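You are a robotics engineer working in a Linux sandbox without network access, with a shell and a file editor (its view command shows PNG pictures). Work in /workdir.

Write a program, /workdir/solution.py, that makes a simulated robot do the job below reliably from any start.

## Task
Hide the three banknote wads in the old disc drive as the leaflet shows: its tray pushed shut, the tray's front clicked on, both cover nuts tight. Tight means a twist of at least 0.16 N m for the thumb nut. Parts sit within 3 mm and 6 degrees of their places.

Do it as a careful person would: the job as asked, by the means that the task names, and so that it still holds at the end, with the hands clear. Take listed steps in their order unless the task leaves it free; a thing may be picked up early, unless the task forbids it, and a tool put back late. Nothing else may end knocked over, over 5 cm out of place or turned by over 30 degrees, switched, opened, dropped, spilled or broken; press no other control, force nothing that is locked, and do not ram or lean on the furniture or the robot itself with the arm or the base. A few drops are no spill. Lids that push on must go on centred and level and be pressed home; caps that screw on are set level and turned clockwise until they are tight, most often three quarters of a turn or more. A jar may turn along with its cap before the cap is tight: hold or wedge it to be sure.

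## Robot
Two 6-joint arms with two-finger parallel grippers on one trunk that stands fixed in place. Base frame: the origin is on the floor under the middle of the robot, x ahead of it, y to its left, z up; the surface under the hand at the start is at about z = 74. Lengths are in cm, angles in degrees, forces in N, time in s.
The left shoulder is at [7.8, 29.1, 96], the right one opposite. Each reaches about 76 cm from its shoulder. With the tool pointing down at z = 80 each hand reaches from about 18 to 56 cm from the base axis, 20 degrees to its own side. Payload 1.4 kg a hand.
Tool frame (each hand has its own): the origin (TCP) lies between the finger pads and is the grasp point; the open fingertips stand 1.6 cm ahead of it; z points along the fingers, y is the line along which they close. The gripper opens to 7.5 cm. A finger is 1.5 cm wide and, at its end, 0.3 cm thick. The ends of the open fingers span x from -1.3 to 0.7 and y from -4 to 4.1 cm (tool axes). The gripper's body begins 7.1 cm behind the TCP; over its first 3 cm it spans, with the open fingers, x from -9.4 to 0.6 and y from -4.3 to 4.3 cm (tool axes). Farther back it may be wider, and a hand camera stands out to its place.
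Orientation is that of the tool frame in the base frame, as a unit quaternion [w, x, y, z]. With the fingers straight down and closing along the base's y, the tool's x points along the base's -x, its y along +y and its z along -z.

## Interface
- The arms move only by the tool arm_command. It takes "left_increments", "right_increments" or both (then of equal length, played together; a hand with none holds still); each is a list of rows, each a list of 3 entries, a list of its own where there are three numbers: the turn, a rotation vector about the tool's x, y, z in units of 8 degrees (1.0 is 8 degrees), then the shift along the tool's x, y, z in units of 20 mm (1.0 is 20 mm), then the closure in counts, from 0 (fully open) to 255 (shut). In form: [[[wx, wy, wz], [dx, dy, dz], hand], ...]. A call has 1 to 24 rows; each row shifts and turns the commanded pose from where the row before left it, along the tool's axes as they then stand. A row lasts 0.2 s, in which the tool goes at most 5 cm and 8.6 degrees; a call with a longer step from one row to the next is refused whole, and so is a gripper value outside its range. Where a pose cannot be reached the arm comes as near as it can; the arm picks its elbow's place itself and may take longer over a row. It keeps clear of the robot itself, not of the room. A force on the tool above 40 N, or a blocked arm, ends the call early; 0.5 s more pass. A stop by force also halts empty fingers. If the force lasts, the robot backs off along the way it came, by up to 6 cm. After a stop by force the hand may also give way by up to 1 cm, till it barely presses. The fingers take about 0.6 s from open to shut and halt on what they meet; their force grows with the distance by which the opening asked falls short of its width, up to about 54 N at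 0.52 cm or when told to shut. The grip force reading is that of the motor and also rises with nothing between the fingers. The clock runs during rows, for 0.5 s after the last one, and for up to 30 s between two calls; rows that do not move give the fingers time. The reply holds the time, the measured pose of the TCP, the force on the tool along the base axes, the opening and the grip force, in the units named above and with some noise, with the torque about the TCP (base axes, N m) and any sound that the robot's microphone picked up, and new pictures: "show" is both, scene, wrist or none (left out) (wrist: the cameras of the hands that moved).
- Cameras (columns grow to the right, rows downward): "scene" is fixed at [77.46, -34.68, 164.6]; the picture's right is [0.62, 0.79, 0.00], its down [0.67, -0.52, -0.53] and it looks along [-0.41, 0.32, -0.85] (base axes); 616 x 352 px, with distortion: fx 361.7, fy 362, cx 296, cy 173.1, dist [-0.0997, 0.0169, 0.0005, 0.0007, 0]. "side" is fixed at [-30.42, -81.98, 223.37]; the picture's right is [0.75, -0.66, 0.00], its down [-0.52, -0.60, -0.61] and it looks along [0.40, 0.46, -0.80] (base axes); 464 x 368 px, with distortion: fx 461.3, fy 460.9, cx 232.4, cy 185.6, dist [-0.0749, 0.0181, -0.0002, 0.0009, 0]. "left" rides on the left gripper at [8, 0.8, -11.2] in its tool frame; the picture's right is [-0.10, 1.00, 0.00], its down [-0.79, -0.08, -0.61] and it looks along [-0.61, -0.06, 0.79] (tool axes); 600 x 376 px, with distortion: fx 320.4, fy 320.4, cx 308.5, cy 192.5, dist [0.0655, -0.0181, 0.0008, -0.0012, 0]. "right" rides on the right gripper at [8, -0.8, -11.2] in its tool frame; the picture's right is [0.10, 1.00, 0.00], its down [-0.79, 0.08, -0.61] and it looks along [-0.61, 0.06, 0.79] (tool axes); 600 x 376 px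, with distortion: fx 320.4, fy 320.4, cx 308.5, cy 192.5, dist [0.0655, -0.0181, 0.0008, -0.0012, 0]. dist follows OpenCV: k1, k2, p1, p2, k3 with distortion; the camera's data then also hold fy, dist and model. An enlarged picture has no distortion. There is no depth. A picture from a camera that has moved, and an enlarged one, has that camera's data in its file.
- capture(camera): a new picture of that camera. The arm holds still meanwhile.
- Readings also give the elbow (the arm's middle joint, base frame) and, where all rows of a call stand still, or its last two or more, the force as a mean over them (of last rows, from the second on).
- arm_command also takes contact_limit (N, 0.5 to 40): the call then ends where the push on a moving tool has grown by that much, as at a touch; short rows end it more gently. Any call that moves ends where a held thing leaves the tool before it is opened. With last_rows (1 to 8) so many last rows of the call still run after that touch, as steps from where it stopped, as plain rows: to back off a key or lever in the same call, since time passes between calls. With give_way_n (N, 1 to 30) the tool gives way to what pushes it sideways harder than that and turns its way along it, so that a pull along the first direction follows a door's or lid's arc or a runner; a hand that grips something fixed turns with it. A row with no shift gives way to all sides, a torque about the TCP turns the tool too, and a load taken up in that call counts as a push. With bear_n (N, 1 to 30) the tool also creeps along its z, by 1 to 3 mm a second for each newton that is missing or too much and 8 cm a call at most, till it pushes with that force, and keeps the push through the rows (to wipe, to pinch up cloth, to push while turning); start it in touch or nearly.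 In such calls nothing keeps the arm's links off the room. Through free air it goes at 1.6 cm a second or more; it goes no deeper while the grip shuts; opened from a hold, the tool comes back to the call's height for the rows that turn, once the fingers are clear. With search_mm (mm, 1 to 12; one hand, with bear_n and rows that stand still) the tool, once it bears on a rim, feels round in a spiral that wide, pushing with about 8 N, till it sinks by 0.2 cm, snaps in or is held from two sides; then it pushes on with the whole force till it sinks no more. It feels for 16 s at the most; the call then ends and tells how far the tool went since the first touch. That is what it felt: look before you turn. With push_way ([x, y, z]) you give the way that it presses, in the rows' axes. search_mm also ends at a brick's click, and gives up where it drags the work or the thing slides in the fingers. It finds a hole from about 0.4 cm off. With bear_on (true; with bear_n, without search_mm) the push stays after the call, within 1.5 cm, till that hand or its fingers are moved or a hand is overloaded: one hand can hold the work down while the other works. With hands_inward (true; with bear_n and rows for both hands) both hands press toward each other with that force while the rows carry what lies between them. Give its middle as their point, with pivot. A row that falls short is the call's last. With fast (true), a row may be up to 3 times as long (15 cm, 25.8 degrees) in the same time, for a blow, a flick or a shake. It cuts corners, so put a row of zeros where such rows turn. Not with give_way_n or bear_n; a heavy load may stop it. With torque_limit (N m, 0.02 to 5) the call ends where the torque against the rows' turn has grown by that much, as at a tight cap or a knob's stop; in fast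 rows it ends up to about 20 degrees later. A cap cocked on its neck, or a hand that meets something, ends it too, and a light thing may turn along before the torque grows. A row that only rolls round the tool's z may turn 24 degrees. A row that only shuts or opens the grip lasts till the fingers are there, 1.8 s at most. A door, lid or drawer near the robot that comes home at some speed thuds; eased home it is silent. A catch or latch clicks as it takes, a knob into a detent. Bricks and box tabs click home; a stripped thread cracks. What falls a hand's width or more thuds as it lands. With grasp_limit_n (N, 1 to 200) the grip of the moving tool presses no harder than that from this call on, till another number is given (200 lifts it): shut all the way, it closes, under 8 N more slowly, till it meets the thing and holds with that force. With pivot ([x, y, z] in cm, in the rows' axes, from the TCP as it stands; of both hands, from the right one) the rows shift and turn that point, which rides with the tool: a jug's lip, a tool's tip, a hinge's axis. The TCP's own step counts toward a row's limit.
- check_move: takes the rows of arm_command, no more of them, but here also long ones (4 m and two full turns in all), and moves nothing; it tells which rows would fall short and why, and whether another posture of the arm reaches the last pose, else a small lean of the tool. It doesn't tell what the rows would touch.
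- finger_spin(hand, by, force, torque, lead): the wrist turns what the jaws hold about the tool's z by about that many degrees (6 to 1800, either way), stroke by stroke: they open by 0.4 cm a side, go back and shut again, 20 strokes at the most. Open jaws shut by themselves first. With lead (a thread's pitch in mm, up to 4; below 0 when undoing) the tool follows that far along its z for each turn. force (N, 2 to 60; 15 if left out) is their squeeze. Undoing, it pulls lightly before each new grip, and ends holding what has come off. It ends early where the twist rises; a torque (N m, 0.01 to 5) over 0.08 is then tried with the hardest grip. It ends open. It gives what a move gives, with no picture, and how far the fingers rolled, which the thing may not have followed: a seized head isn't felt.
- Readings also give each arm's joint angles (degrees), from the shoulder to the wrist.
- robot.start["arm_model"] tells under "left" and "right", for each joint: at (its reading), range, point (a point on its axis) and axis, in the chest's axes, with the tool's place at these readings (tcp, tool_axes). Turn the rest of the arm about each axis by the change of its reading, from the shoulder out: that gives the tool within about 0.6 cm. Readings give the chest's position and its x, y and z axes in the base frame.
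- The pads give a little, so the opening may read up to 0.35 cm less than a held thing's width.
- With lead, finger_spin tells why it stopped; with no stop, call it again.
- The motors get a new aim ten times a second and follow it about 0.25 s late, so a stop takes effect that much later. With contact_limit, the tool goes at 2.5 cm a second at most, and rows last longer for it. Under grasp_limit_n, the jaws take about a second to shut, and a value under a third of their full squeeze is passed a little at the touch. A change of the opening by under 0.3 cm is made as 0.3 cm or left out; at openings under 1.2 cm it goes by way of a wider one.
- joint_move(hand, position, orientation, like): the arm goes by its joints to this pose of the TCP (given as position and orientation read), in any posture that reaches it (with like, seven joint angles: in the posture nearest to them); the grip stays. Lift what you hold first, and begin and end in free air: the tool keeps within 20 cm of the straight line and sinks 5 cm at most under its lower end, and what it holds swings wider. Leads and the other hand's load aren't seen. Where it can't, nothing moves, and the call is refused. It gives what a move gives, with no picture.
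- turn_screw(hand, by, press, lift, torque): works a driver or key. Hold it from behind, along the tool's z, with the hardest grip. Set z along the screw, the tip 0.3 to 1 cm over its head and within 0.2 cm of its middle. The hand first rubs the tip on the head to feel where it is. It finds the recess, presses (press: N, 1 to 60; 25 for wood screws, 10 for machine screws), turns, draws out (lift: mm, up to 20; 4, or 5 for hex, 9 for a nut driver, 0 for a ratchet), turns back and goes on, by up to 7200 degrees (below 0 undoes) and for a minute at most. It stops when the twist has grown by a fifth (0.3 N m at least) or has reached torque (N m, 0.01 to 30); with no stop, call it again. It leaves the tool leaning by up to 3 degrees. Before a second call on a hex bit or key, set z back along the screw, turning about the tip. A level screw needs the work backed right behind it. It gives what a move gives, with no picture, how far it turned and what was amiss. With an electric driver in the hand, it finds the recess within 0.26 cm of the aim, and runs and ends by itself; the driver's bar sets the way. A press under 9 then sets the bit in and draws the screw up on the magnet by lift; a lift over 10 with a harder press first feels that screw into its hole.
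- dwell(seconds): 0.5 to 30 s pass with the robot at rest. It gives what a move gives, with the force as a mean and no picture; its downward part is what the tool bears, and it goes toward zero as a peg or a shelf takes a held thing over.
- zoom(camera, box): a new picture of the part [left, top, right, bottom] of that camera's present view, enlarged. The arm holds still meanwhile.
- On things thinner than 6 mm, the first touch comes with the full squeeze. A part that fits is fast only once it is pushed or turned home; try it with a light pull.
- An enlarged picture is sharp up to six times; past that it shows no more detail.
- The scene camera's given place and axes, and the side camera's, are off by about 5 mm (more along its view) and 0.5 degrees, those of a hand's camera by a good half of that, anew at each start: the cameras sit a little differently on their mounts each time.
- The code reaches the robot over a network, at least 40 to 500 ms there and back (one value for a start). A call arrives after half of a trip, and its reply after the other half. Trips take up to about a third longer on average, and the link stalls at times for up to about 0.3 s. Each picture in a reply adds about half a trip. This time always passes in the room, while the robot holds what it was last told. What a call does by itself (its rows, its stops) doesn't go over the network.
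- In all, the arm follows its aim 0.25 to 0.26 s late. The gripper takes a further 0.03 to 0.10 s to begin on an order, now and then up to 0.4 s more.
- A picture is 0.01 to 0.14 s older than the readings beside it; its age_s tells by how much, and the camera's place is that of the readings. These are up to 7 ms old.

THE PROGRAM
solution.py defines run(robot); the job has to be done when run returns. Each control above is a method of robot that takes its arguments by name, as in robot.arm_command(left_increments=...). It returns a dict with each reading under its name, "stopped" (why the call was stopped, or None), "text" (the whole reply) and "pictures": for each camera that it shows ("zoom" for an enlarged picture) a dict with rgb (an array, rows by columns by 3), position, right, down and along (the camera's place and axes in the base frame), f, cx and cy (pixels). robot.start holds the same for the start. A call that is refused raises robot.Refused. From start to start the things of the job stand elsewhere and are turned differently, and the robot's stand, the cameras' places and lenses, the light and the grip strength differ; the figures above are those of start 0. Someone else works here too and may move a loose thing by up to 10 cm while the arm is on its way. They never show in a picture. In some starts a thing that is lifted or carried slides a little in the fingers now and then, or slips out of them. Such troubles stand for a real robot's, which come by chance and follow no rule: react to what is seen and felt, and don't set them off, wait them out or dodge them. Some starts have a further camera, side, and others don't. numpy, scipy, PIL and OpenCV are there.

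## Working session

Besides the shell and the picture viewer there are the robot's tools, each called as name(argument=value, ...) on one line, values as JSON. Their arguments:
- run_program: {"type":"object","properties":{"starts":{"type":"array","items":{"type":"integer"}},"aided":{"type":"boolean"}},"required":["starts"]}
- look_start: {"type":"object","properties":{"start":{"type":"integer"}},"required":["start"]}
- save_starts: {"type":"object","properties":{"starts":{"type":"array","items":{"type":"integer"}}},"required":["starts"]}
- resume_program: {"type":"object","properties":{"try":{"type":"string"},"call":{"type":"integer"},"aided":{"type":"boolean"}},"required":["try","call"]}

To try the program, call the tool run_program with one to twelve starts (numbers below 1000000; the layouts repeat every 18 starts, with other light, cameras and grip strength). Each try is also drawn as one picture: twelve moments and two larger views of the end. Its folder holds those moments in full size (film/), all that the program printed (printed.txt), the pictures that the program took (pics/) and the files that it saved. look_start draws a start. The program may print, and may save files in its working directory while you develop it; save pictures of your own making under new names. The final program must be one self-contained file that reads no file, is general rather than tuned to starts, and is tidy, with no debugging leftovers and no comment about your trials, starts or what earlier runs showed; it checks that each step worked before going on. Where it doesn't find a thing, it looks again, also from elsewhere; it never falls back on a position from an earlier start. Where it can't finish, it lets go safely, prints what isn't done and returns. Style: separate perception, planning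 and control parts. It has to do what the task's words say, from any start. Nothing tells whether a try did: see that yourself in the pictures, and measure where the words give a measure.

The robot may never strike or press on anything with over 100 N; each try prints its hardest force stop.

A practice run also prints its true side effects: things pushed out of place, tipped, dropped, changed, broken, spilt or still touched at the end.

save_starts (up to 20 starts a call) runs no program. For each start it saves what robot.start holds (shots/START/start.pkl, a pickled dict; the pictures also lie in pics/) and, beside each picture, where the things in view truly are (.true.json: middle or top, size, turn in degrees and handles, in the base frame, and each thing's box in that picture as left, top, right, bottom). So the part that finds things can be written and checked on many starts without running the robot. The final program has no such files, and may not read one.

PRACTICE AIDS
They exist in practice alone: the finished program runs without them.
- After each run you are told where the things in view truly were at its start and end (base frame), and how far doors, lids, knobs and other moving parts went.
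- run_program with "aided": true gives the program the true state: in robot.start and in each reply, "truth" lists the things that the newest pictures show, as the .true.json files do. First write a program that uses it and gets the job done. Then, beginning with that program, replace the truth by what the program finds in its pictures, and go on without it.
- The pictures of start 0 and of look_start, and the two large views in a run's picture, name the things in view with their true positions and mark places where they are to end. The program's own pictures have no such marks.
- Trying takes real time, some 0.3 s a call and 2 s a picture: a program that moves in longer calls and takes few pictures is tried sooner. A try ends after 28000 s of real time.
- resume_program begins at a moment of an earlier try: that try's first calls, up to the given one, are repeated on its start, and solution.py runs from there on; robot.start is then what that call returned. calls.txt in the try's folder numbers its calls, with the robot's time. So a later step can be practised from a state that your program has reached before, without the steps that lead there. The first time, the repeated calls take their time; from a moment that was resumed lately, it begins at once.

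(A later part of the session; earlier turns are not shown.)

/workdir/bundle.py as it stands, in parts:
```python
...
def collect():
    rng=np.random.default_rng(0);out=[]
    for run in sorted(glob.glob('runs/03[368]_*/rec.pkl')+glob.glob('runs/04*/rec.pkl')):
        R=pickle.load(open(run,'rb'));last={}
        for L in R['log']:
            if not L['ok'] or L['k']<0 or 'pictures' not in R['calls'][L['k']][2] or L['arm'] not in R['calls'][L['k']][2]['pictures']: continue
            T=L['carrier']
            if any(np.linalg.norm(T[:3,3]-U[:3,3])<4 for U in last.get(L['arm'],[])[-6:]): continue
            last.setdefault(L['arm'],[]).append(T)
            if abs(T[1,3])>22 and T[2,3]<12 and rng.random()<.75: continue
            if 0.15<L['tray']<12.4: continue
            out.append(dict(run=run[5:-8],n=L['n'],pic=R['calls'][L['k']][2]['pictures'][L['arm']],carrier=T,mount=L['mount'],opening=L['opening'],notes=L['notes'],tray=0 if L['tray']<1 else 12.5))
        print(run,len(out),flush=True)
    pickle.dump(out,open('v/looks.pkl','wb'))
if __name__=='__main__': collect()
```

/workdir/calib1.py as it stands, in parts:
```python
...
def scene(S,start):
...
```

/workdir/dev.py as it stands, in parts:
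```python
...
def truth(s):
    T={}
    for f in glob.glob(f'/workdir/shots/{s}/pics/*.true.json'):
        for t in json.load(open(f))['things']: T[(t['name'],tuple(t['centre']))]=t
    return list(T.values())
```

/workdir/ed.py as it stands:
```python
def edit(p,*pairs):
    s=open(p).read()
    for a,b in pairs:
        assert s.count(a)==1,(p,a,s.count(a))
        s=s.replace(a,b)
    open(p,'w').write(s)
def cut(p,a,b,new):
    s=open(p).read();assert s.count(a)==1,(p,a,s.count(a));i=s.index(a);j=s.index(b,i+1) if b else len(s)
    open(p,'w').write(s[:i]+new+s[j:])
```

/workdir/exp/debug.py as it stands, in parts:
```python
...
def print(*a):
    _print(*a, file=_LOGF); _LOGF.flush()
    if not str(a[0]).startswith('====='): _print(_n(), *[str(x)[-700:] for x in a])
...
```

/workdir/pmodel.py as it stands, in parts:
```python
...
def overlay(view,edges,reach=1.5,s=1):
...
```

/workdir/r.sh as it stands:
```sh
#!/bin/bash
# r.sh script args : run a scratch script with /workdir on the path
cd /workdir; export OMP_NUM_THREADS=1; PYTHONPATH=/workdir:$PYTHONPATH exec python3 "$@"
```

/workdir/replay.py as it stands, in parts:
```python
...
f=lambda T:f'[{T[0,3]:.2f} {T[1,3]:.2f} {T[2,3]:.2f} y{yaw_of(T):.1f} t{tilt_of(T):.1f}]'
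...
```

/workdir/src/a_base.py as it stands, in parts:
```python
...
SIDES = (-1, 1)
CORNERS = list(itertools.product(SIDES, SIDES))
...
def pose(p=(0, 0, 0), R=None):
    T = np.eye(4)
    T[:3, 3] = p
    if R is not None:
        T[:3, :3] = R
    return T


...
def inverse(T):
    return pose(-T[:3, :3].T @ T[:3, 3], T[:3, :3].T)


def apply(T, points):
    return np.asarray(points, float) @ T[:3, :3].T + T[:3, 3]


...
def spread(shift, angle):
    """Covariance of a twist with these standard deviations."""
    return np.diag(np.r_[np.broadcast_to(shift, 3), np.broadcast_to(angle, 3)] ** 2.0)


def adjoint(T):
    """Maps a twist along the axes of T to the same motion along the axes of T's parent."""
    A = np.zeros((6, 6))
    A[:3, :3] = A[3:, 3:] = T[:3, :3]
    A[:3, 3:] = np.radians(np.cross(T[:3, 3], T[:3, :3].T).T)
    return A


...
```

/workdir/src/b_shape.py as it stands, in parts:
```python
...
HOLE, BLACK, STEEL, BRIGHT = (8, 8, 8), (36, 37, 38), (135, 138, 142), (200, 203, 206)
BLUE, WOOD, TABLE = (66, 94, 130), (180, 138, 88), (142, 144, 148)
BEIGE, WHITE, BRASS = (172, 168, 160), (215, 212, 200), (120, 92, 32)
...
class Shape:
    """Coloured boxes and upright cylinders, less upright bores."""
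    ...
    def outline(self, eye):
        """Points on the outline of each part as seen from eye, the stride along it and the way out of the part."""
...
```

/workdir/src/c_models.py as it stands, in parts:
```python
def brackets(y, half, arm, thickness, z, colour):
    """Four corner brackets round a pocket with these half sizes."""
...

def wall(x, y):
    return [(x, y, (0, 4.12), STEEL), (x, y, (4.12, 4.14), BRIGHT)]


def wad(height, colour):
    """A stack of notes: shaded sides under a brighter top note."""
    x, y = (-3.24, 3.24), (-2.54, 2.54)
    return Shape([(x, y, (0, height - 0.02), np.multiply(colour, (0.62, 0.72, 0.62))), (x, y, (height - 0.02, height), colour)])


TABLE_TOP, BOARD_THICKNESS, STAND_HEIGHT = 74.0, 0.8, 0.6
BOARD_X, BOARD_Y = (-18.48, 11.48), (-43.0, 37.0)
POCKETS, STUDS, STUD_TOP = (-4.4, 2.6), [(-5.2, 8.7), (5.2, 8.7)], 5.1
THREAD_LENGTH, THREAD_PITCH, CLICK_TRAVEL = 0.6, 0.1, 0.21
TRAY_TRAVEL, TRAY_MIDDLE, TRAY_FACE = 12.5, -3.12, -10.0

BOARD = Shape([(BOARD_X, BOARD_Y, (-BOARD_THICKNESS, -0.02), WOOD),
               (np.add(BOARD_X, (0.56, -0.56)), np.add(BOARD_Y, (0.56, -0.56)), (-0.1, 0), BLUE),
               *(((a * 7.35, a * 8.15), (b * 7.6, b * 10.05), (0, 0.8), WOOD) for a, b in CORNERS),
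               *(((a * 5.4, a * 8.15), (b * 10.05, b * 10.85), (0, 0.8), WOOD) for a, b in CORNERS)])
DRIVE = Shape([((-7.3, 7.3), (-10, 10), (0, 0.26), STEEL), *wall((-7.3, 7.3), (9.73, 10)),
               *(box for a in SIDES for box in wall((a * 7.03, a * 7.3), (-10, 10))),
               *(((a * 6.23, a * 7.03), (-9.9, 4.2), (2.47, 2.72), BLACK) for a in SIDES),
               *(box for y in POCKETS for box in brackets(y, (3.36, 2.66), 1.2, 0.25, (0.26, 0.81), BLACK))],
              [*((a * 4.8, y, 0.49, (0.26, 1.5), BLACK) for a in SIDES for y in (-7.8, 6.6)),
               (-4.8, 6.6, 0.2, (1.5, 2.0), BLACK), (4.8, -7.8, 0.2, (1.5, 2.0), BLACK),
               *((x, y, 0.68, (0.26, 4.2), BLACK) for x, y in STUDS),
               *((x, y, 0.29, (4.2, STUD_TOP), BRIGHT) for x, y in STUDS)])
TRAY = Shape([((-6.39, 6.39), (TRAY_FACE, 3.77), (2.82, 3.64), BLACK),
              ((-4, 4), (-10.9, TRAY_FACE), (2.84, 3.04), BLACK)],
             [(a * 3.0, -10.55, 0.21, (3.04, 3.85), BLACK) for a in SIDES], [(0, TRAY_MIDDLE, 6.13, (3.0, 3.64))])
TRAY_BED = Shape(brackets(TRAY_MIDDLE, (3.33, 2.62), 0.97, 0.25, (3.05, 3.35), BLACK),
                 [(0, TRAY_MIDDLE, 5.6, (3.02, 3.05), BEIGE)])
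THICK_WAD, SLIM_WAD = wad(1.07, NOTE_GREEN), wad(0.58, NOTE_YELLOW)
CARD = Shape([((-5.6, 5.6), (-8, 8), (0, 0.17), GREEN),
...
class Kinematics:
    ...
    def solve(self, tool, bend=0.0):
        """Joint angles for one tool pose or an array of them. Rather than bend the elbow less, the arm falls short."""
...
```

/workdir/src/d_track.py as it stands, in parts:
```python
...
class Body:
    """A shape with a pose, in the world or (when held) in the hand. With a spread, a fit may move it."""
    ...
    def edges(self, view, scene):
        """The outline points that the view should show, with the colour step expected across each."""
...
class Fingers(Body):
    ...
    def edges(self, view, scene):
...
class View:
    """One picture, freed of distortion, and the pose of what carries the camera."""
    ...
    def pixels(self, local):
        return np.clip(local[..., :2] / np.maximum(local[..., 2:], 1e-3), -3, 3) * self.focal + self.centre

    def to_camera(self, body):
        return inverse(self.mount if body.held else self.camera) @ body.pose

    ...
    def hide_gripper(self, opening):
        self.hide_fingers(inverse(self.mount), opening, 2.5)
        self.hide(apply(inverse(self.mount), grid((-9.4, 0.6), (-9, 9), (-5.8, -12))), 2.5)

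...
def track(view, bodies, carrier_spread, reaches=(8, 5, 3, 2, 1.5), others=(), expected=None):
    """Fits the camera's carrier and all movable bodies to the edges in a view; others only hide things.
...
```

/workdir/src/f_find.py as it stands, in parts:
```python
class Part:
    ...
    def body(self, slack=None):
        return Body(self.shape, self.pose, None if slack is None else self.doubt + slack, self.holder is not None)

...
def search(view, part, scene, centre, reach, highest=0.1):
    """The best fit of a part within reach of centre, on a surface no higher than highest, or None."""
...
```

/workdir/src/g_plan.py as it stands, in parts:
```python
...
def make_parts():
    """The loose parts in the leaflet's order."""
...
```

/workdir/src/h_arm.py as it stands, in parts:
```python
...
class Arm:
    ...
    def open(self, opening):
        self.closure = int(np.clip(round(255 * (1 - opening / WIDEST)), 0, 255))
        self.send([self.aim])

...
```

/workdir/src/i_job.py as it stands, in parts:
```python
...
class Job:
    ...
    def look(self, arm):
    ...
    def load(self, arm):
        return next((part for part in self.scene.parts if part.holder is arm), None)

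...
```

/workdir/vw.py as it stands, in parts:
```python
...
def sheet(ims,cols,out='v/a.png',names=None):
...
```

View /workdir/v/a.png

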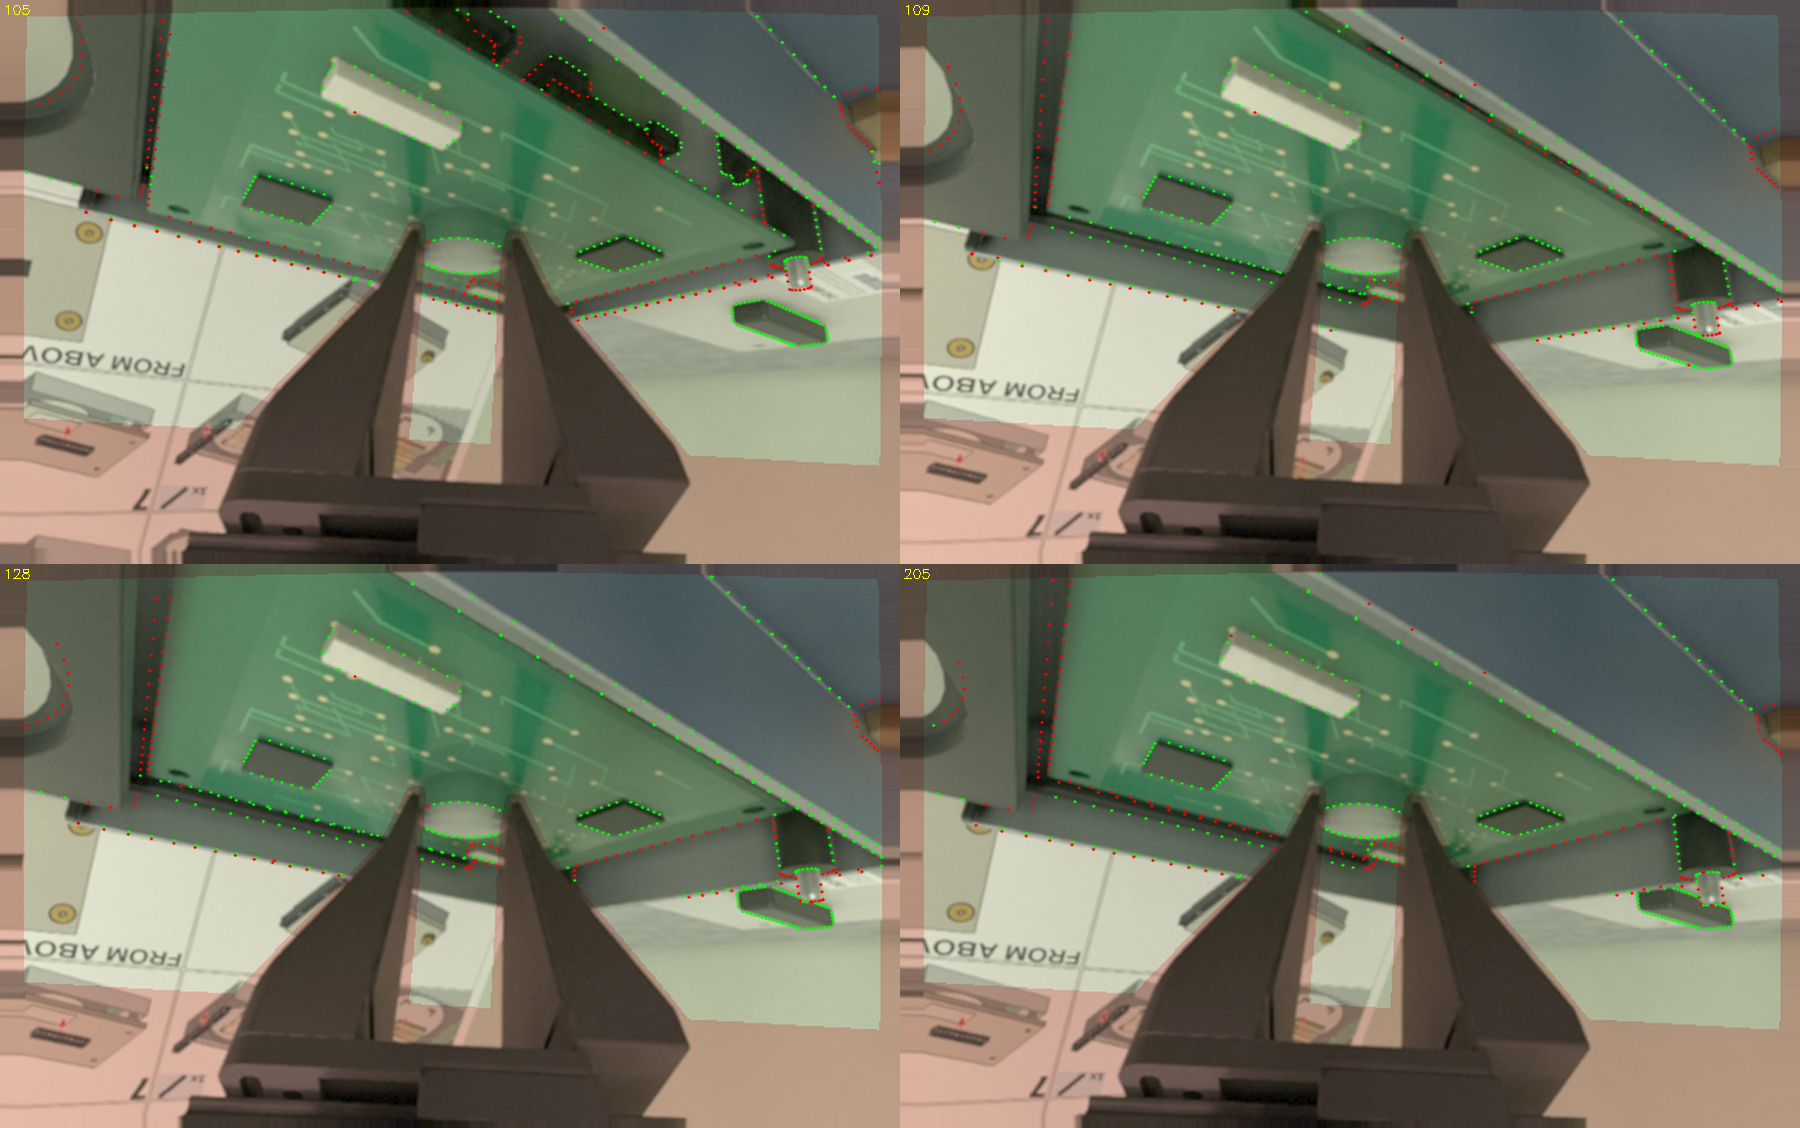

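```bash
cd /workdir && git status 2>/dev/null | head -3; grep -n "CLICK_TRAVEL\|permutation" src/*.py; cat > bundle2.py <<'EOF'
# bundle2.py: refines the dimensions of the fixed shapes from recorded looks
from dev import *
import dev,collections,os
P0=dict(bx0=-18.48,bx1=11.48,by0=-43.0,by1=37.0,rim=0.56,rimz=-0.02,
 kx0=7.35,kx1=8.15,ky0=7.6,ky1=10.05,ky2=10.85,kx2=5.4,kz=0.8,
 floor=0.26,wx0=7.03,wx1=7.3,wy0=9.73,wy1=10.0,wyf=-10.0,wz=4.14,
 rx0=6.23,ry0=-9.9,ry1=4.2,rz0=2.47,rz1=2.72,
 p0=-4.4,p1=2.6,px=3.36,py=2.66,parm=1.2,pt=0.25,pz=0.81,
 ox=4.8,oy0=-7.8,oy1=6.6,orad=0.49,oz=1.5,pinr=0.2,pinz=2.0,
 sx=5.2,sy=8.7,sr=0.68,sz=4.2,str=0.29,stz=5.1,
 tx=6.39,ty0=-10.0,ty1=3.77,tz0=2.82,tz1=3.64,lx=4.0,ly=-10.9,lz0=2.84,lz1=3.04,
 qx=3.0,qy=-10.55,qr=0.21,qz=3.85,tm=-3.12,tr=6.13,
 ux=3.33,uy=2.62,uarm=0.97,ut=0.25,uz=3.35,br=5.6,bz=3.05,travel=12.5)
FIX=dict(wx1=1e-4,wy1=1e-4,wyf=1e-4,sx=1e-3,sy=1e-3,ox=1e-3,stz=1e-3,travel=1e-3)
def model(p):
    class G: pass
    g=G();vars(g).update(p)
    wall=lambda x,y:[(x,y,(0,g.wz-.02),STEEL),(x,y,(g.wz-.02,g.wz),BRIGHT)]
    BX,BY=(g.bx0,g.bx1),(g.by0,g.by1);ST=[(-g.sx,g.sy),(g.sx,g.sy)]
    board=Shape([(BX,BY,(-.8,g.rimz),WOOD),(np.add(BX,(g.rim,-g.rim)),np.add(BY,(g.rim,-g.rim)),(-0.1,0),BLUE),
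        *(((a*g.kx0,a*g.kx1),(b*g.ky0,b*g.ky1),(0,g.kz),WOOD) for a,b in CORNERS),
        *(((a*g.kx2,a*g.kx1),(b*g.ky1,b*g.ky2),(0,g.kz),WOOD) for a,b in CORNERS)])
    drive=Shape([((-g.wx1,g.wx1),(g.wyf,g.wy1),(0,g.floor),STEEL),*wall((-g.wx1,g.wx1),(g.wy0,g.wy1)),
        *(box for a in SIDES for box in wall((a*g.wx0,a*g.wx1),(g.wyf,g.wy1))),
        *(((a*g.rx0,a*g.wx0),(g.ry0,g.ry1),(g.rz0,g.rz1),BLACK) for a in SIDES),
        *(box for y in (g.p0,g.p1) for box in brackets(y,(g.px,g.py),g.parm,g.pt,(g.floor,g.pz),BLACK))],
        [*((a*g.ox,y,g.orad,(g.floor,g.oz),BLACK) for a in SIDES for y in (g.oy0,g.oy1)),
         (-g.ox,g.oy1,g.pinr,(g.oz,g.pinz),BLACK),(g.ox,g.oy0,g.pinr,(g.oz,g.pinz),BLACK),
         *((x,y,g.sr,(g.floor,g.sz),BLACK) for x,y in ST),*((x,y,g.str,(g.sz,g.stz),BRIGHT) for x,y in ST)])
    tray=Shape([((-g.tx,g.tx),(g.ty0,g.ty1),(g.tz0,g.tz1),BLACK),((-g.lx,g.lx),(g.ly,g.ty0),(g.lz0,g.lz1),BLACK)],
        [(a*g.qx,g.qy,g.qr,(g.lz1,g.qz),BLACK) for a in SIDES],[(0,g.tm,g.tr,(3.0,g.tz1))])
    bed=Shape(brackets(g.tm,(g.ux,g.uy),g.uarm,g.ut,(g.bz,g.uz),BLACK),[(0,g.tm,g.br,(g.bz-.03,g.bz),BEIGE)])
    return board,drive,tray,bed
def build(p):
    names=list(p);base=model(p);eps=1e-5;p={k:v for k,v in p.items()}
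    pert=[model({**p,k:p[k]+eps}) for k in names]
    return names,base,pert,eps
def one(L,p,M,reach,fit=True):
    names,base,pert,eps=M
    v=View(L['pic'],L['carrier'],L['mount']);v.hide_gripper(L['opening'])
    T=pose((0,-(p['travel'] if L['tray'] else 0),0))
    fixed=[Body(base[0],spread=spread((.04,.04,.002),(.002,.002,.2))),Body(base[1]),Body(base[2],T),Body(base[3],T)]
    others=[Body(PARTS[i].shape,X,held=h) for i,X,h,m,s in L['notes']]
    m=track(v,fixed,spread(.3,1.0),(3,2,1.5),others);L['carrier']=v.carrier
    rows=[]
    for bi,b in enumerate(fixed):
        e=b.edges(v,fixed+others)
        if not len(e.points): continue
        t,n,w=e.search(v,reach);C=v.to_camera(b);eye=inverse(C)[:3,3]
        full=b.shape.outline(eye)[0];idx={tuple(x):k for k,x in enumerate(full)};ix=np.array([idx[tuple(x)] for x in e.points])
        dP=np.zeros((len(ix),len(names),3))
        for k in USES[bi]:
            o=pert[k][bi].outline(eye)[0]
            if o.shape==full.shape: dP[:,k]=(o-full)[ix]/eps
        dP[abs(dP).max(2)>5]=0
        if bi>=2 and L['tray']: dP[:,names.index('travel'),1]=-1
        local=apply(C,e.points);miss=((t-v.pixels(local))*n).sum(1)
        pull=n*v.focal/local[:,2:];pull=np.c_[pull,-(pull*local[:,:2]).sum(1)/local[:,2]]
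        inc=np.c_[pull,np.radians(np.cross(local,pull))]
        Jp=np.einsum('ni,nki->nk',pull@C[:3,:3],dP)
        Jc=np.c_[-inc@adjoint(inverse(v.mount)),(inc@adjoint(C))*(bi==0)]
        rows.append((Jp,Jc,miss,w/(1+(miss/(.5*reach))**2)**2))
    return m,[np.concatenate(c) for c in zip(*rows)] if rows else None
PARTS=make_parts()
if __name__=='__main__':
    looks=pickle.load(open('v/looks.pkl','rb'))[int(sys.argv[1])::int(sys.argv[2])]
    p={k:v+1.3e-4 for k,v in (json.load(open('v/dims.json')) if len(sys.argv)>3 else P0).items()}
    for it,reach in enumerate((4,3,2.5,2,2)):
        M=build(p);names=M[0];n=len(names);t0=time.time()
        USES=[[k for k in range(n) if M[2][k][b].points.shape!=M[1][b].points.shape or not np.array_equal(M[2][k][b].points,M[1][b].points)] for b in range(4)]
        H=np.zeros((n,n));g=np.zeros(n);ms=[]
        prior=np.diag(1/np.r_[[.5]*3,[2]*3,.04,.04,.002,.002,.002,.2]**2)
        for L in looks:
            m,r=one(L,p,M,reach)
            if r is None or m<.45: continue
            ms.append(m);Jp,Jc,miss,w=r;Wp=Jp*w[:,None];Wc=Jc*w[:,None]
            K=np.linalg.solve(Jc.T@Wc+prior,np.c_[Wc.T@Jp,Wc.T@miss]);B=Wp.T@Jc
            H+=Jp.T@Wp-B@K[:,:n];g+=Wp.T@miss-B@K[:,n]
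        sig=np.array([FIX.get(k,.05)*(.1 if k in FIX else 1) for k in names]);now=np.array([p[k] for k in names]);ref=np.array([P0[k] for k in names])
        H2=H+np.diag(1/sig**2);step=np.linalg.solve(H2,g+(ref-now)/sig**2);sd=np.sqrt(np.diag(np.linalg.inv(H2)))
        p=dict(zip(names,now+step*np.where([k in FIX for k in names],1,1.3)))
        print(it,len(ms),'match %.4f'%np.mean(ms),'%.0fs'%(time.time()-t0),' '.join(f'{k}={p[k]:.3f}({p[k]-P0[k]:+.2f})' for k in names if abs(p[k]-P0[k])>.015),flush=True)
        json.dump(p,open(f'v/dims{sys.argv[1]}.json','w'))
EOF
timeout 560 ./r.sh bundle2.py 0 3
```

```text
src/c_models.py:25:THREAD_LENGTH, THREAD_PITCH, CLICK_TRAVEL = 0.6, 0.1, 0.21
src/g_plan.py:136:        return [places[k] for k in np.random.default_rng(0).permutation(len(places))[:600]]
src/i_job.py:426:            front.pose = raised(front.goal, CLICK_TRAVEL)
0 364 match 0.7140 36s bx0=-18.505(-0.03) bx1=11.389(-0.09) by0=-43.032(-0.03) by1=37.051(+0.05) rimz=0.002(+0.02) kx0=7.382(+0.03) ky0=7.866(+0.27) ky1=10.088(+0.04) ky2=10.872(+0.02) kz=0.703(-0.10) floor=0.228(-0.03) wx0=7.013(-0.02) wy0=9.705(-0.02) wz=4.117(-0.02) rx0=6.212(-0.02) ry0=-9.933(-0.03) pz=0.780(-0.03) orad=0.470(-0.02) pinr=0.215(+0.02) pinz=1.914(-0.09) sr=0.654(-0.03) sz=4.178(-0.02) ty0=-10.030(-0.03) tz0=2.751(-0.07) tz1=3.604(-0.04) ly=-10.918(-0.02) lz1=3.014(-0.03) qy=-10.595(-0.05) qr=0.193(-0.02) qz=3.773(-0.08) tr=6.037(-0.09) ux=3.347(+0.02) uy=2.652(+0.03) ut=0.210(-0.04) bz=3.013(-0.04)
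1 291 match 0.6581 36s bx1=11.461(-0.02) by1=37.080(+0.08) rim=0.488(-0.07) kx0=7.386(+0.04) ky0=7.887(+0.29) ky1=10.094(+0.04) kz=0.716(-0.08) wx0=7.011(-0.02) wy0=9.702(-0.03) ry0=-9.929(-0.03) rz1=2.746(+0.03) orad=0.470(-0.02) oz=1.525(+0.03) pinr=0.224(+0.02) pinz=1.918(-0.08) sr=0.651(-0.03) tz0=2.752(-0.07) qy=-10.570(-0.02) qz=3.789(-0.06) tr=6.051(-0.08) ux=3.347(+0.02) uy=2.650(+0.03) ut=0.210(-0.04)
2 362 match 0.7013 39s bx0=-18.497(-0.02) bx1=11.403(-0.08) by1=37.034(+0.03) rim=0.578(+0.02) kx0=7.389(+0.04) ky0=8.000(+0.40) ky1=10.103(+0.05) kz=0.708(-0.09) floor=0.219(-0.04) wx0=7.013(-0.02) wy0=9.703(-0.03) wz=4.111(-0.03) ry0=-9.931(-0.03) rz0=2.439(-0.03) pz=0.773(-0.04) orad=0.471(-0.02) pinr=0.222(+0.02) pinz=1.883(-0.12) sr=0.650(-0.03) sz=4.172(-0.03) ty1=3.786(+0.02) tz0=2.714(-0.11) tz1=3.598(-0.04) lz0=2.814(-0.03) lz1=3.011(-0.03) qy=-10.571(-0.02) qr=0.195(-0.02) qz=3.765(-0.09) tr=6.028(-0.10) ux=3.350(+0.02) uy=2.654(+0.03) ut=0.207(-0.04) uz=3.329(-0.02) bz=3.004(-0.05)
3 365 match 0.7254 39s bx1=11.375(-0.11) by0=-42.975(+0.03) by1=36.974(-0.03) rimz=-0.003(+0.02) kx0=7.384(+0.03) ky0=8.061(+0.46) ky1=10.101(+0.05) kz=0.700(-0.10) floor=0.208(-0.05) wx0=7.012(-0.02) wy0=9.702(-0.03) wz=4.096(-0.04) ry0=-9.929(-0.03) rz0=2.426(-0.04) rz1=2.698(-0.02) pz=0.760(-0.05) orad=0.472(-0.02) oz=1.476(-0.02) pinr=0.219(+0.02) pinz=1.873(-0.13) sr=0.650(-0.03) sz=4.158(-0.04) tz0=2.700(-0.12) tz1=3.589(-0.05) lz0=2.792(-0.05) lz1=3.003(-0.04) qy=-10.569(-0.02) qz=3.755(-0.10) tr=6.036(-0.09) ux=3.351(+0.02) uy=2.655(+0.03) ut=0.205(-0.04) uz=3.317(-0.03) bz=2.991(-0.06)
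4 365 match 0.7289 39s bx1=11.369(-0.11) by0=-42.967(+0.03) by1=36.956(-0.04) kx0=7.381(+0.03) ky0=8.078(+0.48) ky1=10.101(+0.05) kz=0.698(-0.10) floor=0.201(-0.06) wx0=7.012(-0.02) wy0=9.702(-0.03) wz=4.088(-0.05) ry0=-9.928(-0.03) rz0=2.419(-0.05) rz1=2.691(-0.03) pz=0.752(-0.06) orad=0.472(-0.02) oz=1.468(-0.03) pinr=0.216(+0.02) pinz=1.868(-0.13) sr=0.649(-0.03) sz=4.151(-0.05) tz0=2.693(-0.13) tz1=3.583(-0.06) lz0=2.783(-0.06) lz1=2.997(-0.04) qy=-10.569(-0.02) qz=3.749(-0.10) tr=6.033(-0.10) ux=3.351(+0.02) uy=2.655(+0.03) ut=0.205(-0.04) uz=3.310(-0.04) bz=2.984(-0.07)
```

```bash
cd /workdir && python3 - <<'EOF'
import json
p=json.load(open('v/dims0.json'));p['rimz']=-0.02;json.dump(p,open('v/dims.json','w'))
s=open('bundle2.py').read()
s=s.replace("stz=1e-3,travel=1e-3)","travel=1e-3,rimz=1e-3)").replace("(4,3,2.5,2,2)","(3,2.5,2,2,2,2,2,2,2)").replace("ref=np.array([P0[k] for k in names])","ref=np.array([P0[k] if k in FIX else p[k] for k in names])")
s=s.replace("for k in names if abs(p[k]-P0[k])>.015),flush=True)","for k in names if it==8 or k in ('floor','wz','stz','oz','bz','kz')),flush=True)")
open('bundle2.py','w').write(s)
EOF
(timeout 570 ./r.sh bundle2.py 1 3 x > v/b1.txt &  timeout 570 ./r.sh bundle2.py 2 3 x > v/b2.txt; wait); cat v/b1.txt v/b2.txt
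```

```text
0 365 match 0.7355 39s kz=0.690(-0.11) floor=0.165(-0.10) wz=4.062(-0.08) oz=1.451(-0.05) stz=4.968(-0.13) bz=2.961(-0.09)
1 365 match 0.7386 40s kz=0.687(-0.11) floor=0.162(-0.10) wz=4.057(-0.08) oz=1.444(-0.06) stz=4.901(-0.20) bz=2.955(-0.09)
2 365 match 0.7402 40s kz=0.686(-0.11) floor=0.165(-0.10) wz=4.055(-0.08) oz=1.440(-0.06) stz=4.877(-0.22) bz=2.953(-0.10)
3 365 match 0.7407 39s kz=0.684(-0.12) floor=0.165(-0.10) wz=4.054(-0.09) oz=1.438(-0.06) stz=4.863(-0.24) bz=2.952(-0.10)
4 365 match 0.7412 40s kz=0.683(-0.12) floor=0.164(-0.10) wz=4.053(-0.09) oz=1.436(-0.06) stz=4.857(-0.24) bz=2.951(-0.10)
5 365 match 0.7414 41s kz=0.682(-0.12) floor=0.164(-0.10) wz=4.052(-0.09) oz=1.435(-0.07) stz=4.853(-0.25) bz=2.951(-0.10)
6 365 match 0.7414 40s kz=0.682(-0.12) floor=0.164(-0.10) wz=4.052(-0.09) oz=1.434(-0.07) stz=4.851(-0.25) bz=2.951(-0.10)
7 365 match 0.7414 40s kz=0.681(-0.12) floor=0.164(-0.10) wz=4.052(-0.09) oz=1.434(-0.07) stz=4.850(-0.25) bz=2.950(-0.10)
8 365 match 0.7414 40s bx0=-18.457(+0.02) bx1=11.338(-0.14) by0=-42.909(+0.09) by1=36.889(-0.11) rim=0.573(+0.01) rimz=-0.020(+0.00) kx0=7.390(+0.04) kx1=8.160(+0.01) ky0=8.097(+0.50) ky1=10.095(+0.04) ky2=10.861(+0.01) kx2=5.387(-0.01) kz=0.681(-0.12) floor=0.163(-0.10) wx0=7.009(-0.02) wx1=7.300(+0.00) wy0=9.705(-0.02) wy1=10.000(+0.00) wyf=-10.000(+0.00) wz=4.051(-0.09) rx0=6.213(-0.02) ry0=-9.893(+0.01) ry1=4.182(-0.02) rz0=2.379(-0.09) rz1=2.652(-0.07) p0=-4.410(-0.01) p1=2.605(+0.00) px=3.348(-0.01) py=2.668(+0.01) parm=1.199(-0.00) pt=0.236(-0.01) pz=0.717(-0.09) ox=4.800(-0.00) oy0=-7.808(-0.01) oy1=6.598(-0.00) orad=0.473(-0.02) oz=1.434(-0.07) pinr=0.268(+0.07) pinz=1.748(-0.25) sx=5.200(-0.00) sy=8.700(-0.00) sr=0.650(-0.03) sz=4.121(-0.08) str=0.300(+0.01) stz=4.850(-0.25) tx=6.383(-0.01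) ty0=-9.998(+0.00) ty1=3.781(+0.01) tz0=2.653(-0.17) tz1=3.545(-0.09) lx=3.998(-0.00) ly=-10.897(+0.00) lz0=2.759(-0.08) lz1=2.954(-0.09) qx=3.005(+0.00) qy=-10.565(-0.02) qr=0.206(-0.00) qz=3.704(-0.15) tm=-3.113(+0.01) tr=6.104(-0.03) ux=3.349(+0.02) uy=2.653(+0.03) uarm=0.980(+0.01) ut=0.203(-0.05) uz=3.278(-0.07) br=5.601(+0.00) bz=2.950(-0.10) travel=12.500(+0.00)
0 364 match 0.7297 40s kz=0.686(-0.11) floor=0.177(-0.08) wz=4.062(-0.08) oz=1.439(-0.06) stz=4.963(-0.14) bz=2.958(-0.09)
1 363 match 0.7321 40s kz=0.685(-0.12) floor=0.176(-0.08) wz=4.058(-0.08) oz=1.433(-0.07) stz=4.901(-0.20) bz=2.954(-0.10)
2 363 match 0.7327 38s kz=0.684(-0.12) floor=0.180(-0.08) wz=4.057(-0.08) oz=1.431(-0.07) stz=4.881(-0.22) bz=2.952(-0.10)
3 363 match 0.7325 39s kz=0.684(-0.12) floor=0.181(-0.08) wz=4.056(-0.08) oz=1.430(-0.07) stz=4.869(-0.23) bz=2.951(-0.10)
4 363 match 0.7328 40s kz=0.683(-0.12) floor=0.181(-0.08) wz=4.056(-0.08) oz=1.428(-0.07) stz=4.864(-0.24) bz=2.951(-0.10)
5 363 match 0.7326 40s kz=0.683(-0.12) floor=0.181(-0.08) wz=4.056(-0.08) oz=1.427(-0.07) stz=4.861(-0.24) bz=2.950(-0.10)
6 363 match 0.7325 40s kz=0.683(-0.12) floor=0.181(-0.08) wz=4.055(-0.08) oz=1.426(-0.07) stz=4.859(-0.24) bz=2.950(-0.10)
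7 363 match 0.7322 41s kz=0.683(-0.12) floor=0.181(-0.08) wz=4.056(-0.08) oz=1.426(-0.07) stz=4.857(-0.24) bz=2.950(-0.10)
8 363 match 0.7321 40s bx0=-18.449(+0.03) bx1=11.336(-0.14) by0=-42.907(+0.09) by1=36.910(-0.09) rim=0.571(+0.01) rimz=-0.020(+0.00) kx0=7.383(+0.03) kx1=8.153(+0.00) ky0=8.101(+0.50) ky1=10.103(+0.05) ky2=10.867(+0.02) kx2=5.384(-0.02) kz=0.683(-0.12) floor=0.181(-0.08) wx0=7.009(-0.02) wx1=7.300(+0.00) wy0=9.705(-0.03) wy1=10.000(+0.00) wyf=-10.000(+0.00) wz=4.056(-0.08) rx0=6.219(-0.01) ry0=-10.024(-0.12) ry1=4.176(-0.02) rz0=2.391(-0.08) rz1=2.659(-0.06) p0=-4.404(-0.00) p1=2.604(+0.00) px=3.353(-0.01) py=2.662(+0.00) parm=1.193(-0.01) pt=0.242(-0.01) pz=0.727(-0.08) ox=4.800(+0.00) oy0=-7.803(-0.00) oy1=6.606(+0.01) orad=0.478(-0.01) oz=1.426(-0.07) pinr=0.257(+0.06) pinz=1.757(-0.24) sx=5.200(-0.00) sy=8.700(+0.00) sr=0.656(-0.02) sz=4.123(-0.08) str=0.299(+0.01) stz=4.856(-0.24) tx=6.378(-0.01) ty0=-10.008(-0.01) ty1=3.777(+0.01) tz0=2.629(-0.19) tz1=3.550(-0.09) lx=3.986(-0.01) ly=-10.890(+0.01) lz0=2.722(-0.12) lz1=2.970(-0.07) qx=3.001(+0.00) qy=-10.571(-0.02) qr=0.204(-0.01) qz=3.716(-0.13) tm=-3.113(+0.01) tr=5.808(-0.32) ux=3.351(+0.02) uy=2.655(+0.03) uarm=0.982(+0.01) ut=0.202(-0.05) uz=3.280(-0.07) br=5.601(+0.00) bz=2.950(-0.10) travel=12.500(+0.00)
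```

```bash
cd /workdir && cat > v/t1.py <<'EOF'
from dev import *
for s in (0,4):
    for t in truth(s): print(s,t['name'],t['centre'],t.get('size'),{k:v for k,v in t.items() if k not in('name','centre','size','box')})
EOF
./r.sh v/t1.py | cut -c1-230
```

```text
0 green banknote wad [30.6, 33.5, 75.3] [5.1, 6.5, 1.1] {'yaw': -90.0, 'tilt': 0, 'foot_top_z': [74.8, 75.9]}
0 green banknote wad [30.6, 24.5, 75.3] [5.1, 6.5, 1.1] {'yaw': -90.0, 'tilt': 0, 'foot_top_z': [74.8, 75.9]}
0 dummy circuit card [47.3, -30.5, 76.1] [16.0, 11.2, 1.2] {'yaw': -90.0, 'tilt': 0, 'foot_top_z': [75.5, 76.7]}
0 slim banknote wad [32.3, -30.0, 75.8] [5.1, 6.5, 0.6] {'yaw': -90.0, 'tilt': 0, 'foot_top_z': [75.5, 76.1]}
0 drive cover [45.3, 28.1, 76.1] [20.3, 15.1, 2.7] {'yaw': -90.0, 'tilt': 0, 'foot_top_z': [74.8, 77.5]}
0 tray front [28.8, 4.8, 75.4] [1.2, 14.4, 1.6] {'yaw': 13.0, 'tilt': 90, 'foot_top_z': [74.8, 76.0]}
0 thumb nut [29.3, -10.5, 75.5] [2.4, 2.3, 1.5] {'yaw': -90.0, 'tilt': 0, 'foot_top_z': [74.8, 76.3]}
0 thumb nut [30.8, -17.9, 75.5] [2.4, 2.3, 1.5] {'yaw': 38.0, 'tilt': 0, 'foot_top_z': [74.8, 76.3]}
0 old drive tray [43.3, -12.8, 78.0] None {'handles': [[43.3, -20.4, 77.8]], 'moves': 'slides', 'axis': [0.0, -1.0, 0.0], 'now': 12.5, 'shut_open': [0.0, 12.5]}
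0 blue parts board [39.8, 0.0, 74.8] [80.0, 30.0, 1.6] {'yaw': -90.0, 'tilt': 0, 'foot_top_z': [74.0, 75.6]}
0 old disc drive [43.3, 3.0, 77.3] [20.0, 14.6, 5.1] {'yaw': -90.0, 'tilt': 0, 'foot_top_z': [74.8, 79.9]}
0 disc drive leaflet [70.6, 3.1, 87.3] [42.0, 19.3, 26.5] {'yaw': -91.0, 'tilt': 0, 'foot_top_z': [74.0, 100.5]}
4 green banknote wad [40.6, 38.5, 75.3] [5.1, 6.5, 1.1] {'yaw': -90.0, 'tilt': 0, 'foot_top_z': [74.8, 75.9]}
4 green banknote wad [40.0, 31.1, 75.3] [5.1, 6.5, 1.1] {'yaw': 83.0, 'tilt': 0, 'foot_top_z': [74.8, 75.9]}
4 dummy circuit card [57.3, -25.5, 76.1] [16.0, 11.2, 1.2] {'yaw': -90.0, 'tilt': 0, 'foot_top_z': [75.5, 76.7]}
4 slim banknote wad [42.3, -25.0, 75.8] [5.1, 6.5, 0.6] {'yaw': -90.0, 'tilt': 0, 'foot_top_z': [75.5, 76.1]}
4 drive cover [55.3, 33.2, 76.1] [20.3, 15.1, 2.7] {'yaw': -90.0, 'tilt': 0, 'foot_top_z': [74.8, 77.5]}
4 tray front [39.1, 8.0, 75.6] [1.2, 14.4, 1.6] {'yaw': -180.0, 'tilt': 0, 'foot_top_z': [74.8, 76.4]}
4 thumb nut [38.3, -4.0, 75.5] [2.4, 2.3, 1.5] {'yaw': 31.0, 'tilt': 0, 'foot_top_z': [74.8, 76.3]}
4 thumb nut [37.6, -10.7, 75.5] [2.4, 2.3, 1.5] {'yaw': -13.0, 'tilt': 0, 'foot_top_z': [74.8, 76.3]}
4 old disc drive [53.3, 8.0, 77.3] [20.0, 14.6, 5.1] {'yaw': -90.0, 'tilt': 0, 'foot_top_z': [74.8, 79.9]}
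4 blue parts board [49.8, 5.0, 74.8] [80.0, 30.0, 1.6] {'yaw': -90.0, 'tilt': 0, 'foot_top_z': [74.0, 75.6]}
4 backup drive box [52.8, -70.2, 75.6] [11.5, 5.4, 3.2] {'yaw': -90.0, 'tilt': 0, 'foot_top_z': [74.0, 77.2]}
4 old drive tray [53.3, -7.8, 78.0] None {'handles': [[53.3, -15.4, 77.8]], 'moves': 'slides', 'axis': [0.0, -1.0, 0.0], 'now': 12.5, 'shut_open': [0.0, 12.5]}
```

```bash
cd /workdir && cp -r src old/src_ctx14a && cat > v/e2.py <<'EOF'
from ed import *
cut('src/c_models.py','def wall(x, y):','def wad(','''def wall(x, y):
    return [(x, y, (0, 4.08), STEEL), (x, y, (4.08, 4.1), BRIGHT)]


''')
edit('src/c_models.py',
('BOARD_X, BOARD_Y = (-18.48, 11.48), (-43.0, 37.0)','BOARD_X, BOARD_Y = (-18.45, 11.36), (-42.92, 36.92)'),
('POCKETS, STUDS, STUD_TOP = (-4.4, 2.6), [(-5.2, 8.7), (5.2, 8.7)], 5.1','POCKETS, PINS, STUDS = (-4.4, 2.6), [(-4.8, 6.6), (4.8, -7.8)], [(-5.2, 8.7), (5.2, 8.7)]'),
('12.5, -3.12, -10.0','12.5, -3.11, -10.0'))
cut('src/c_models.py','BOARD = Shape(','THICK_WAD, SLIM_WAD =','''BOARD = Shape([(BOARD_X, BOARD_Y, (-BOARD_THICKNESS, -0.02), WOOD),
               (np.add(BOARD_X, (0.57, -0.57)), np.add(BOARD_Y, (0.57, -0.57)), (-0.1, 0), BLUE),
               *(((a * 7.39, a * 8.16), (b * 8.1, b * 10.1), (0, 0.73), WOOD) for a, b in CORNERS),
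               *(((a * 5.39, a * 8.16), (b * 10.1, b * 10.86), (0, 0.73), WOOD) for a, b in CORNERS)])
DRIVE = Shape([((-7.3, 7.3), (-10, 10), (0, 0.22), STEEL), *wall((-7.3, 7.3), (9.7, 10)),
               *(box for a in SIDES for box in wall((a * 7.01, a * 7.3), (-10, 10))),
               *(((a * 6.21, a * 7.01), (-9.95, 4.18), (2.43, 2.7), BLACK) for a in SIDES),
               *(box for y in POCKETS for box in brackets(y, (3.35, 2.66), 1.2, 0.24, (0.22, 0.77), BLACK))],
              [*((a * 4.8, y, 0.475, (0.22, 1.48), BLACK) for a in SIDES for y in (-7.8, 6.6)),
               *((x, y, r, z, BLACK) for x, y in PINS for r, z in ((0.26, (1.48, 1.8)), (0.13, (1.8, 2.05)))),
               *((x, y, 0.65, (0.22, 4.17), BLACK) for x, y in STUDS),
               *((x, y, r, z, BRIGHT) for x, y in STUDS for r, z in ((0.3, (4.17, 4.9)), (0.18, (4.9, 5.1))))])
TRAY = Shape([((-6.38, 6.38), (TRAY_FACE, 3.78), (2.7, 3.6), BLACK),
              ((-4, 4), (-10.9, TRAY_FACE), (2.8, 3.01), BLACK)],
             [(a * 3.0, -10.57, 0.205, (3.01, 3.76), BLACK) for a in SIDES], [(0, TRAY_MIDDLE, 6.1, (2.95, 3.6))])
TRAY_BED = Shape(brackets(TRAY_MIDDLE, (3.35, 2.65), 0.98, 0.2, (3.0, 3.33), BLACK),
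                 [(0, TRAY_MIDDLE, 5.6, (2.97, 3.0), BEIGE)])
''')
EOF
./r.sh v/e2.py; grep -n STUD_TOP src/*.py exp/*.py; cat > v/t2.py <<'EOF'
from replay import *
S=pickle.load(open('v/snap_040_start94.pkl','rb'));ims=[]
for n,(eye,pic) in S.items():
    eye.look(pic);v=eye.view;card=eye.scene.parts[2]
    print(n,'%.2f'%eye.match,f(v.carrier),f(v.carrier@card.pose) if card.holder else '')
    ims.append(overlay(v,eye.scene.fixed()+[p.body() for p in eye.scene.parts if p.pose is not None],s=1.5))
sheet(ims[1:],2,names=list(S)[1:])
EOF
./r.sh v/t2.py; grep -E "^ *(99|105|109|128|205) .*look" runs/040_start94/log.txt | cut -c1-260
```

```text
99 0.66 [-0.27 -0.51 7.26 y30.3 t145.2] [0.20 -0.26 5.26 y0.3 t0.4]
105 0.50 [-0.48 -0.76 5.97 y30.0 t145.4] [-0.03 -0.52 4.00 y-0.0 t0.5]
109 0.61 [-0.45 -0.67 4.51 y30.0 t145.5] [0.00 -0.42 2.52 y-0.0 t0.6]
128 0.61 [-0.44 -0.86 4.42 y30.0 t144.7] [0.04 -0.59 2.44 y-0.0 t0.3]
205 0.62 [-0.43 -0.79 4.32 y30.0 t144.3] [0.06 -0.52 2.37 y0.1 t0.2]
  99        look right 0.61 [ 0.07 -0.41 -0.39 -0.8   0.58 -0.04] wad:0.62/6 wad:0.75/28 card*:0.79/168[0.13 -0.37 5.36 y0.1 t0.5] cover:0.78/27
 105        look right 0.48 [ 0.   -0.02 -0.1  -0.09  0.17  0.06] wad:0.22/4 wad:0.61/9 card*:0.54/168[-0.02 -0.41 4.00 y0.0 t0.4] cover:0.85/26
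 109        look right 0.60 [-0.02 -0.01 -0.   -0.08  0.    0.06] card*:0.61/168[-0.01 -0.40 2.55 y-0.0 t0.6] cover:0.81/26
 128        look right 0.60 [ 0.05 -0.03 -0.    0.01  0.   -0.11] card*:0.68/146[0.03 -0.57 2.46 y0.0 t0.3] cover:0.83/25
 205        look right 0.58 [-0.01 -0.    0.    0.01  0.03  0.02] card*:0.56/147[0.06 -0.53 2.39 y0.1 t0.2] cover:0.80/20
```

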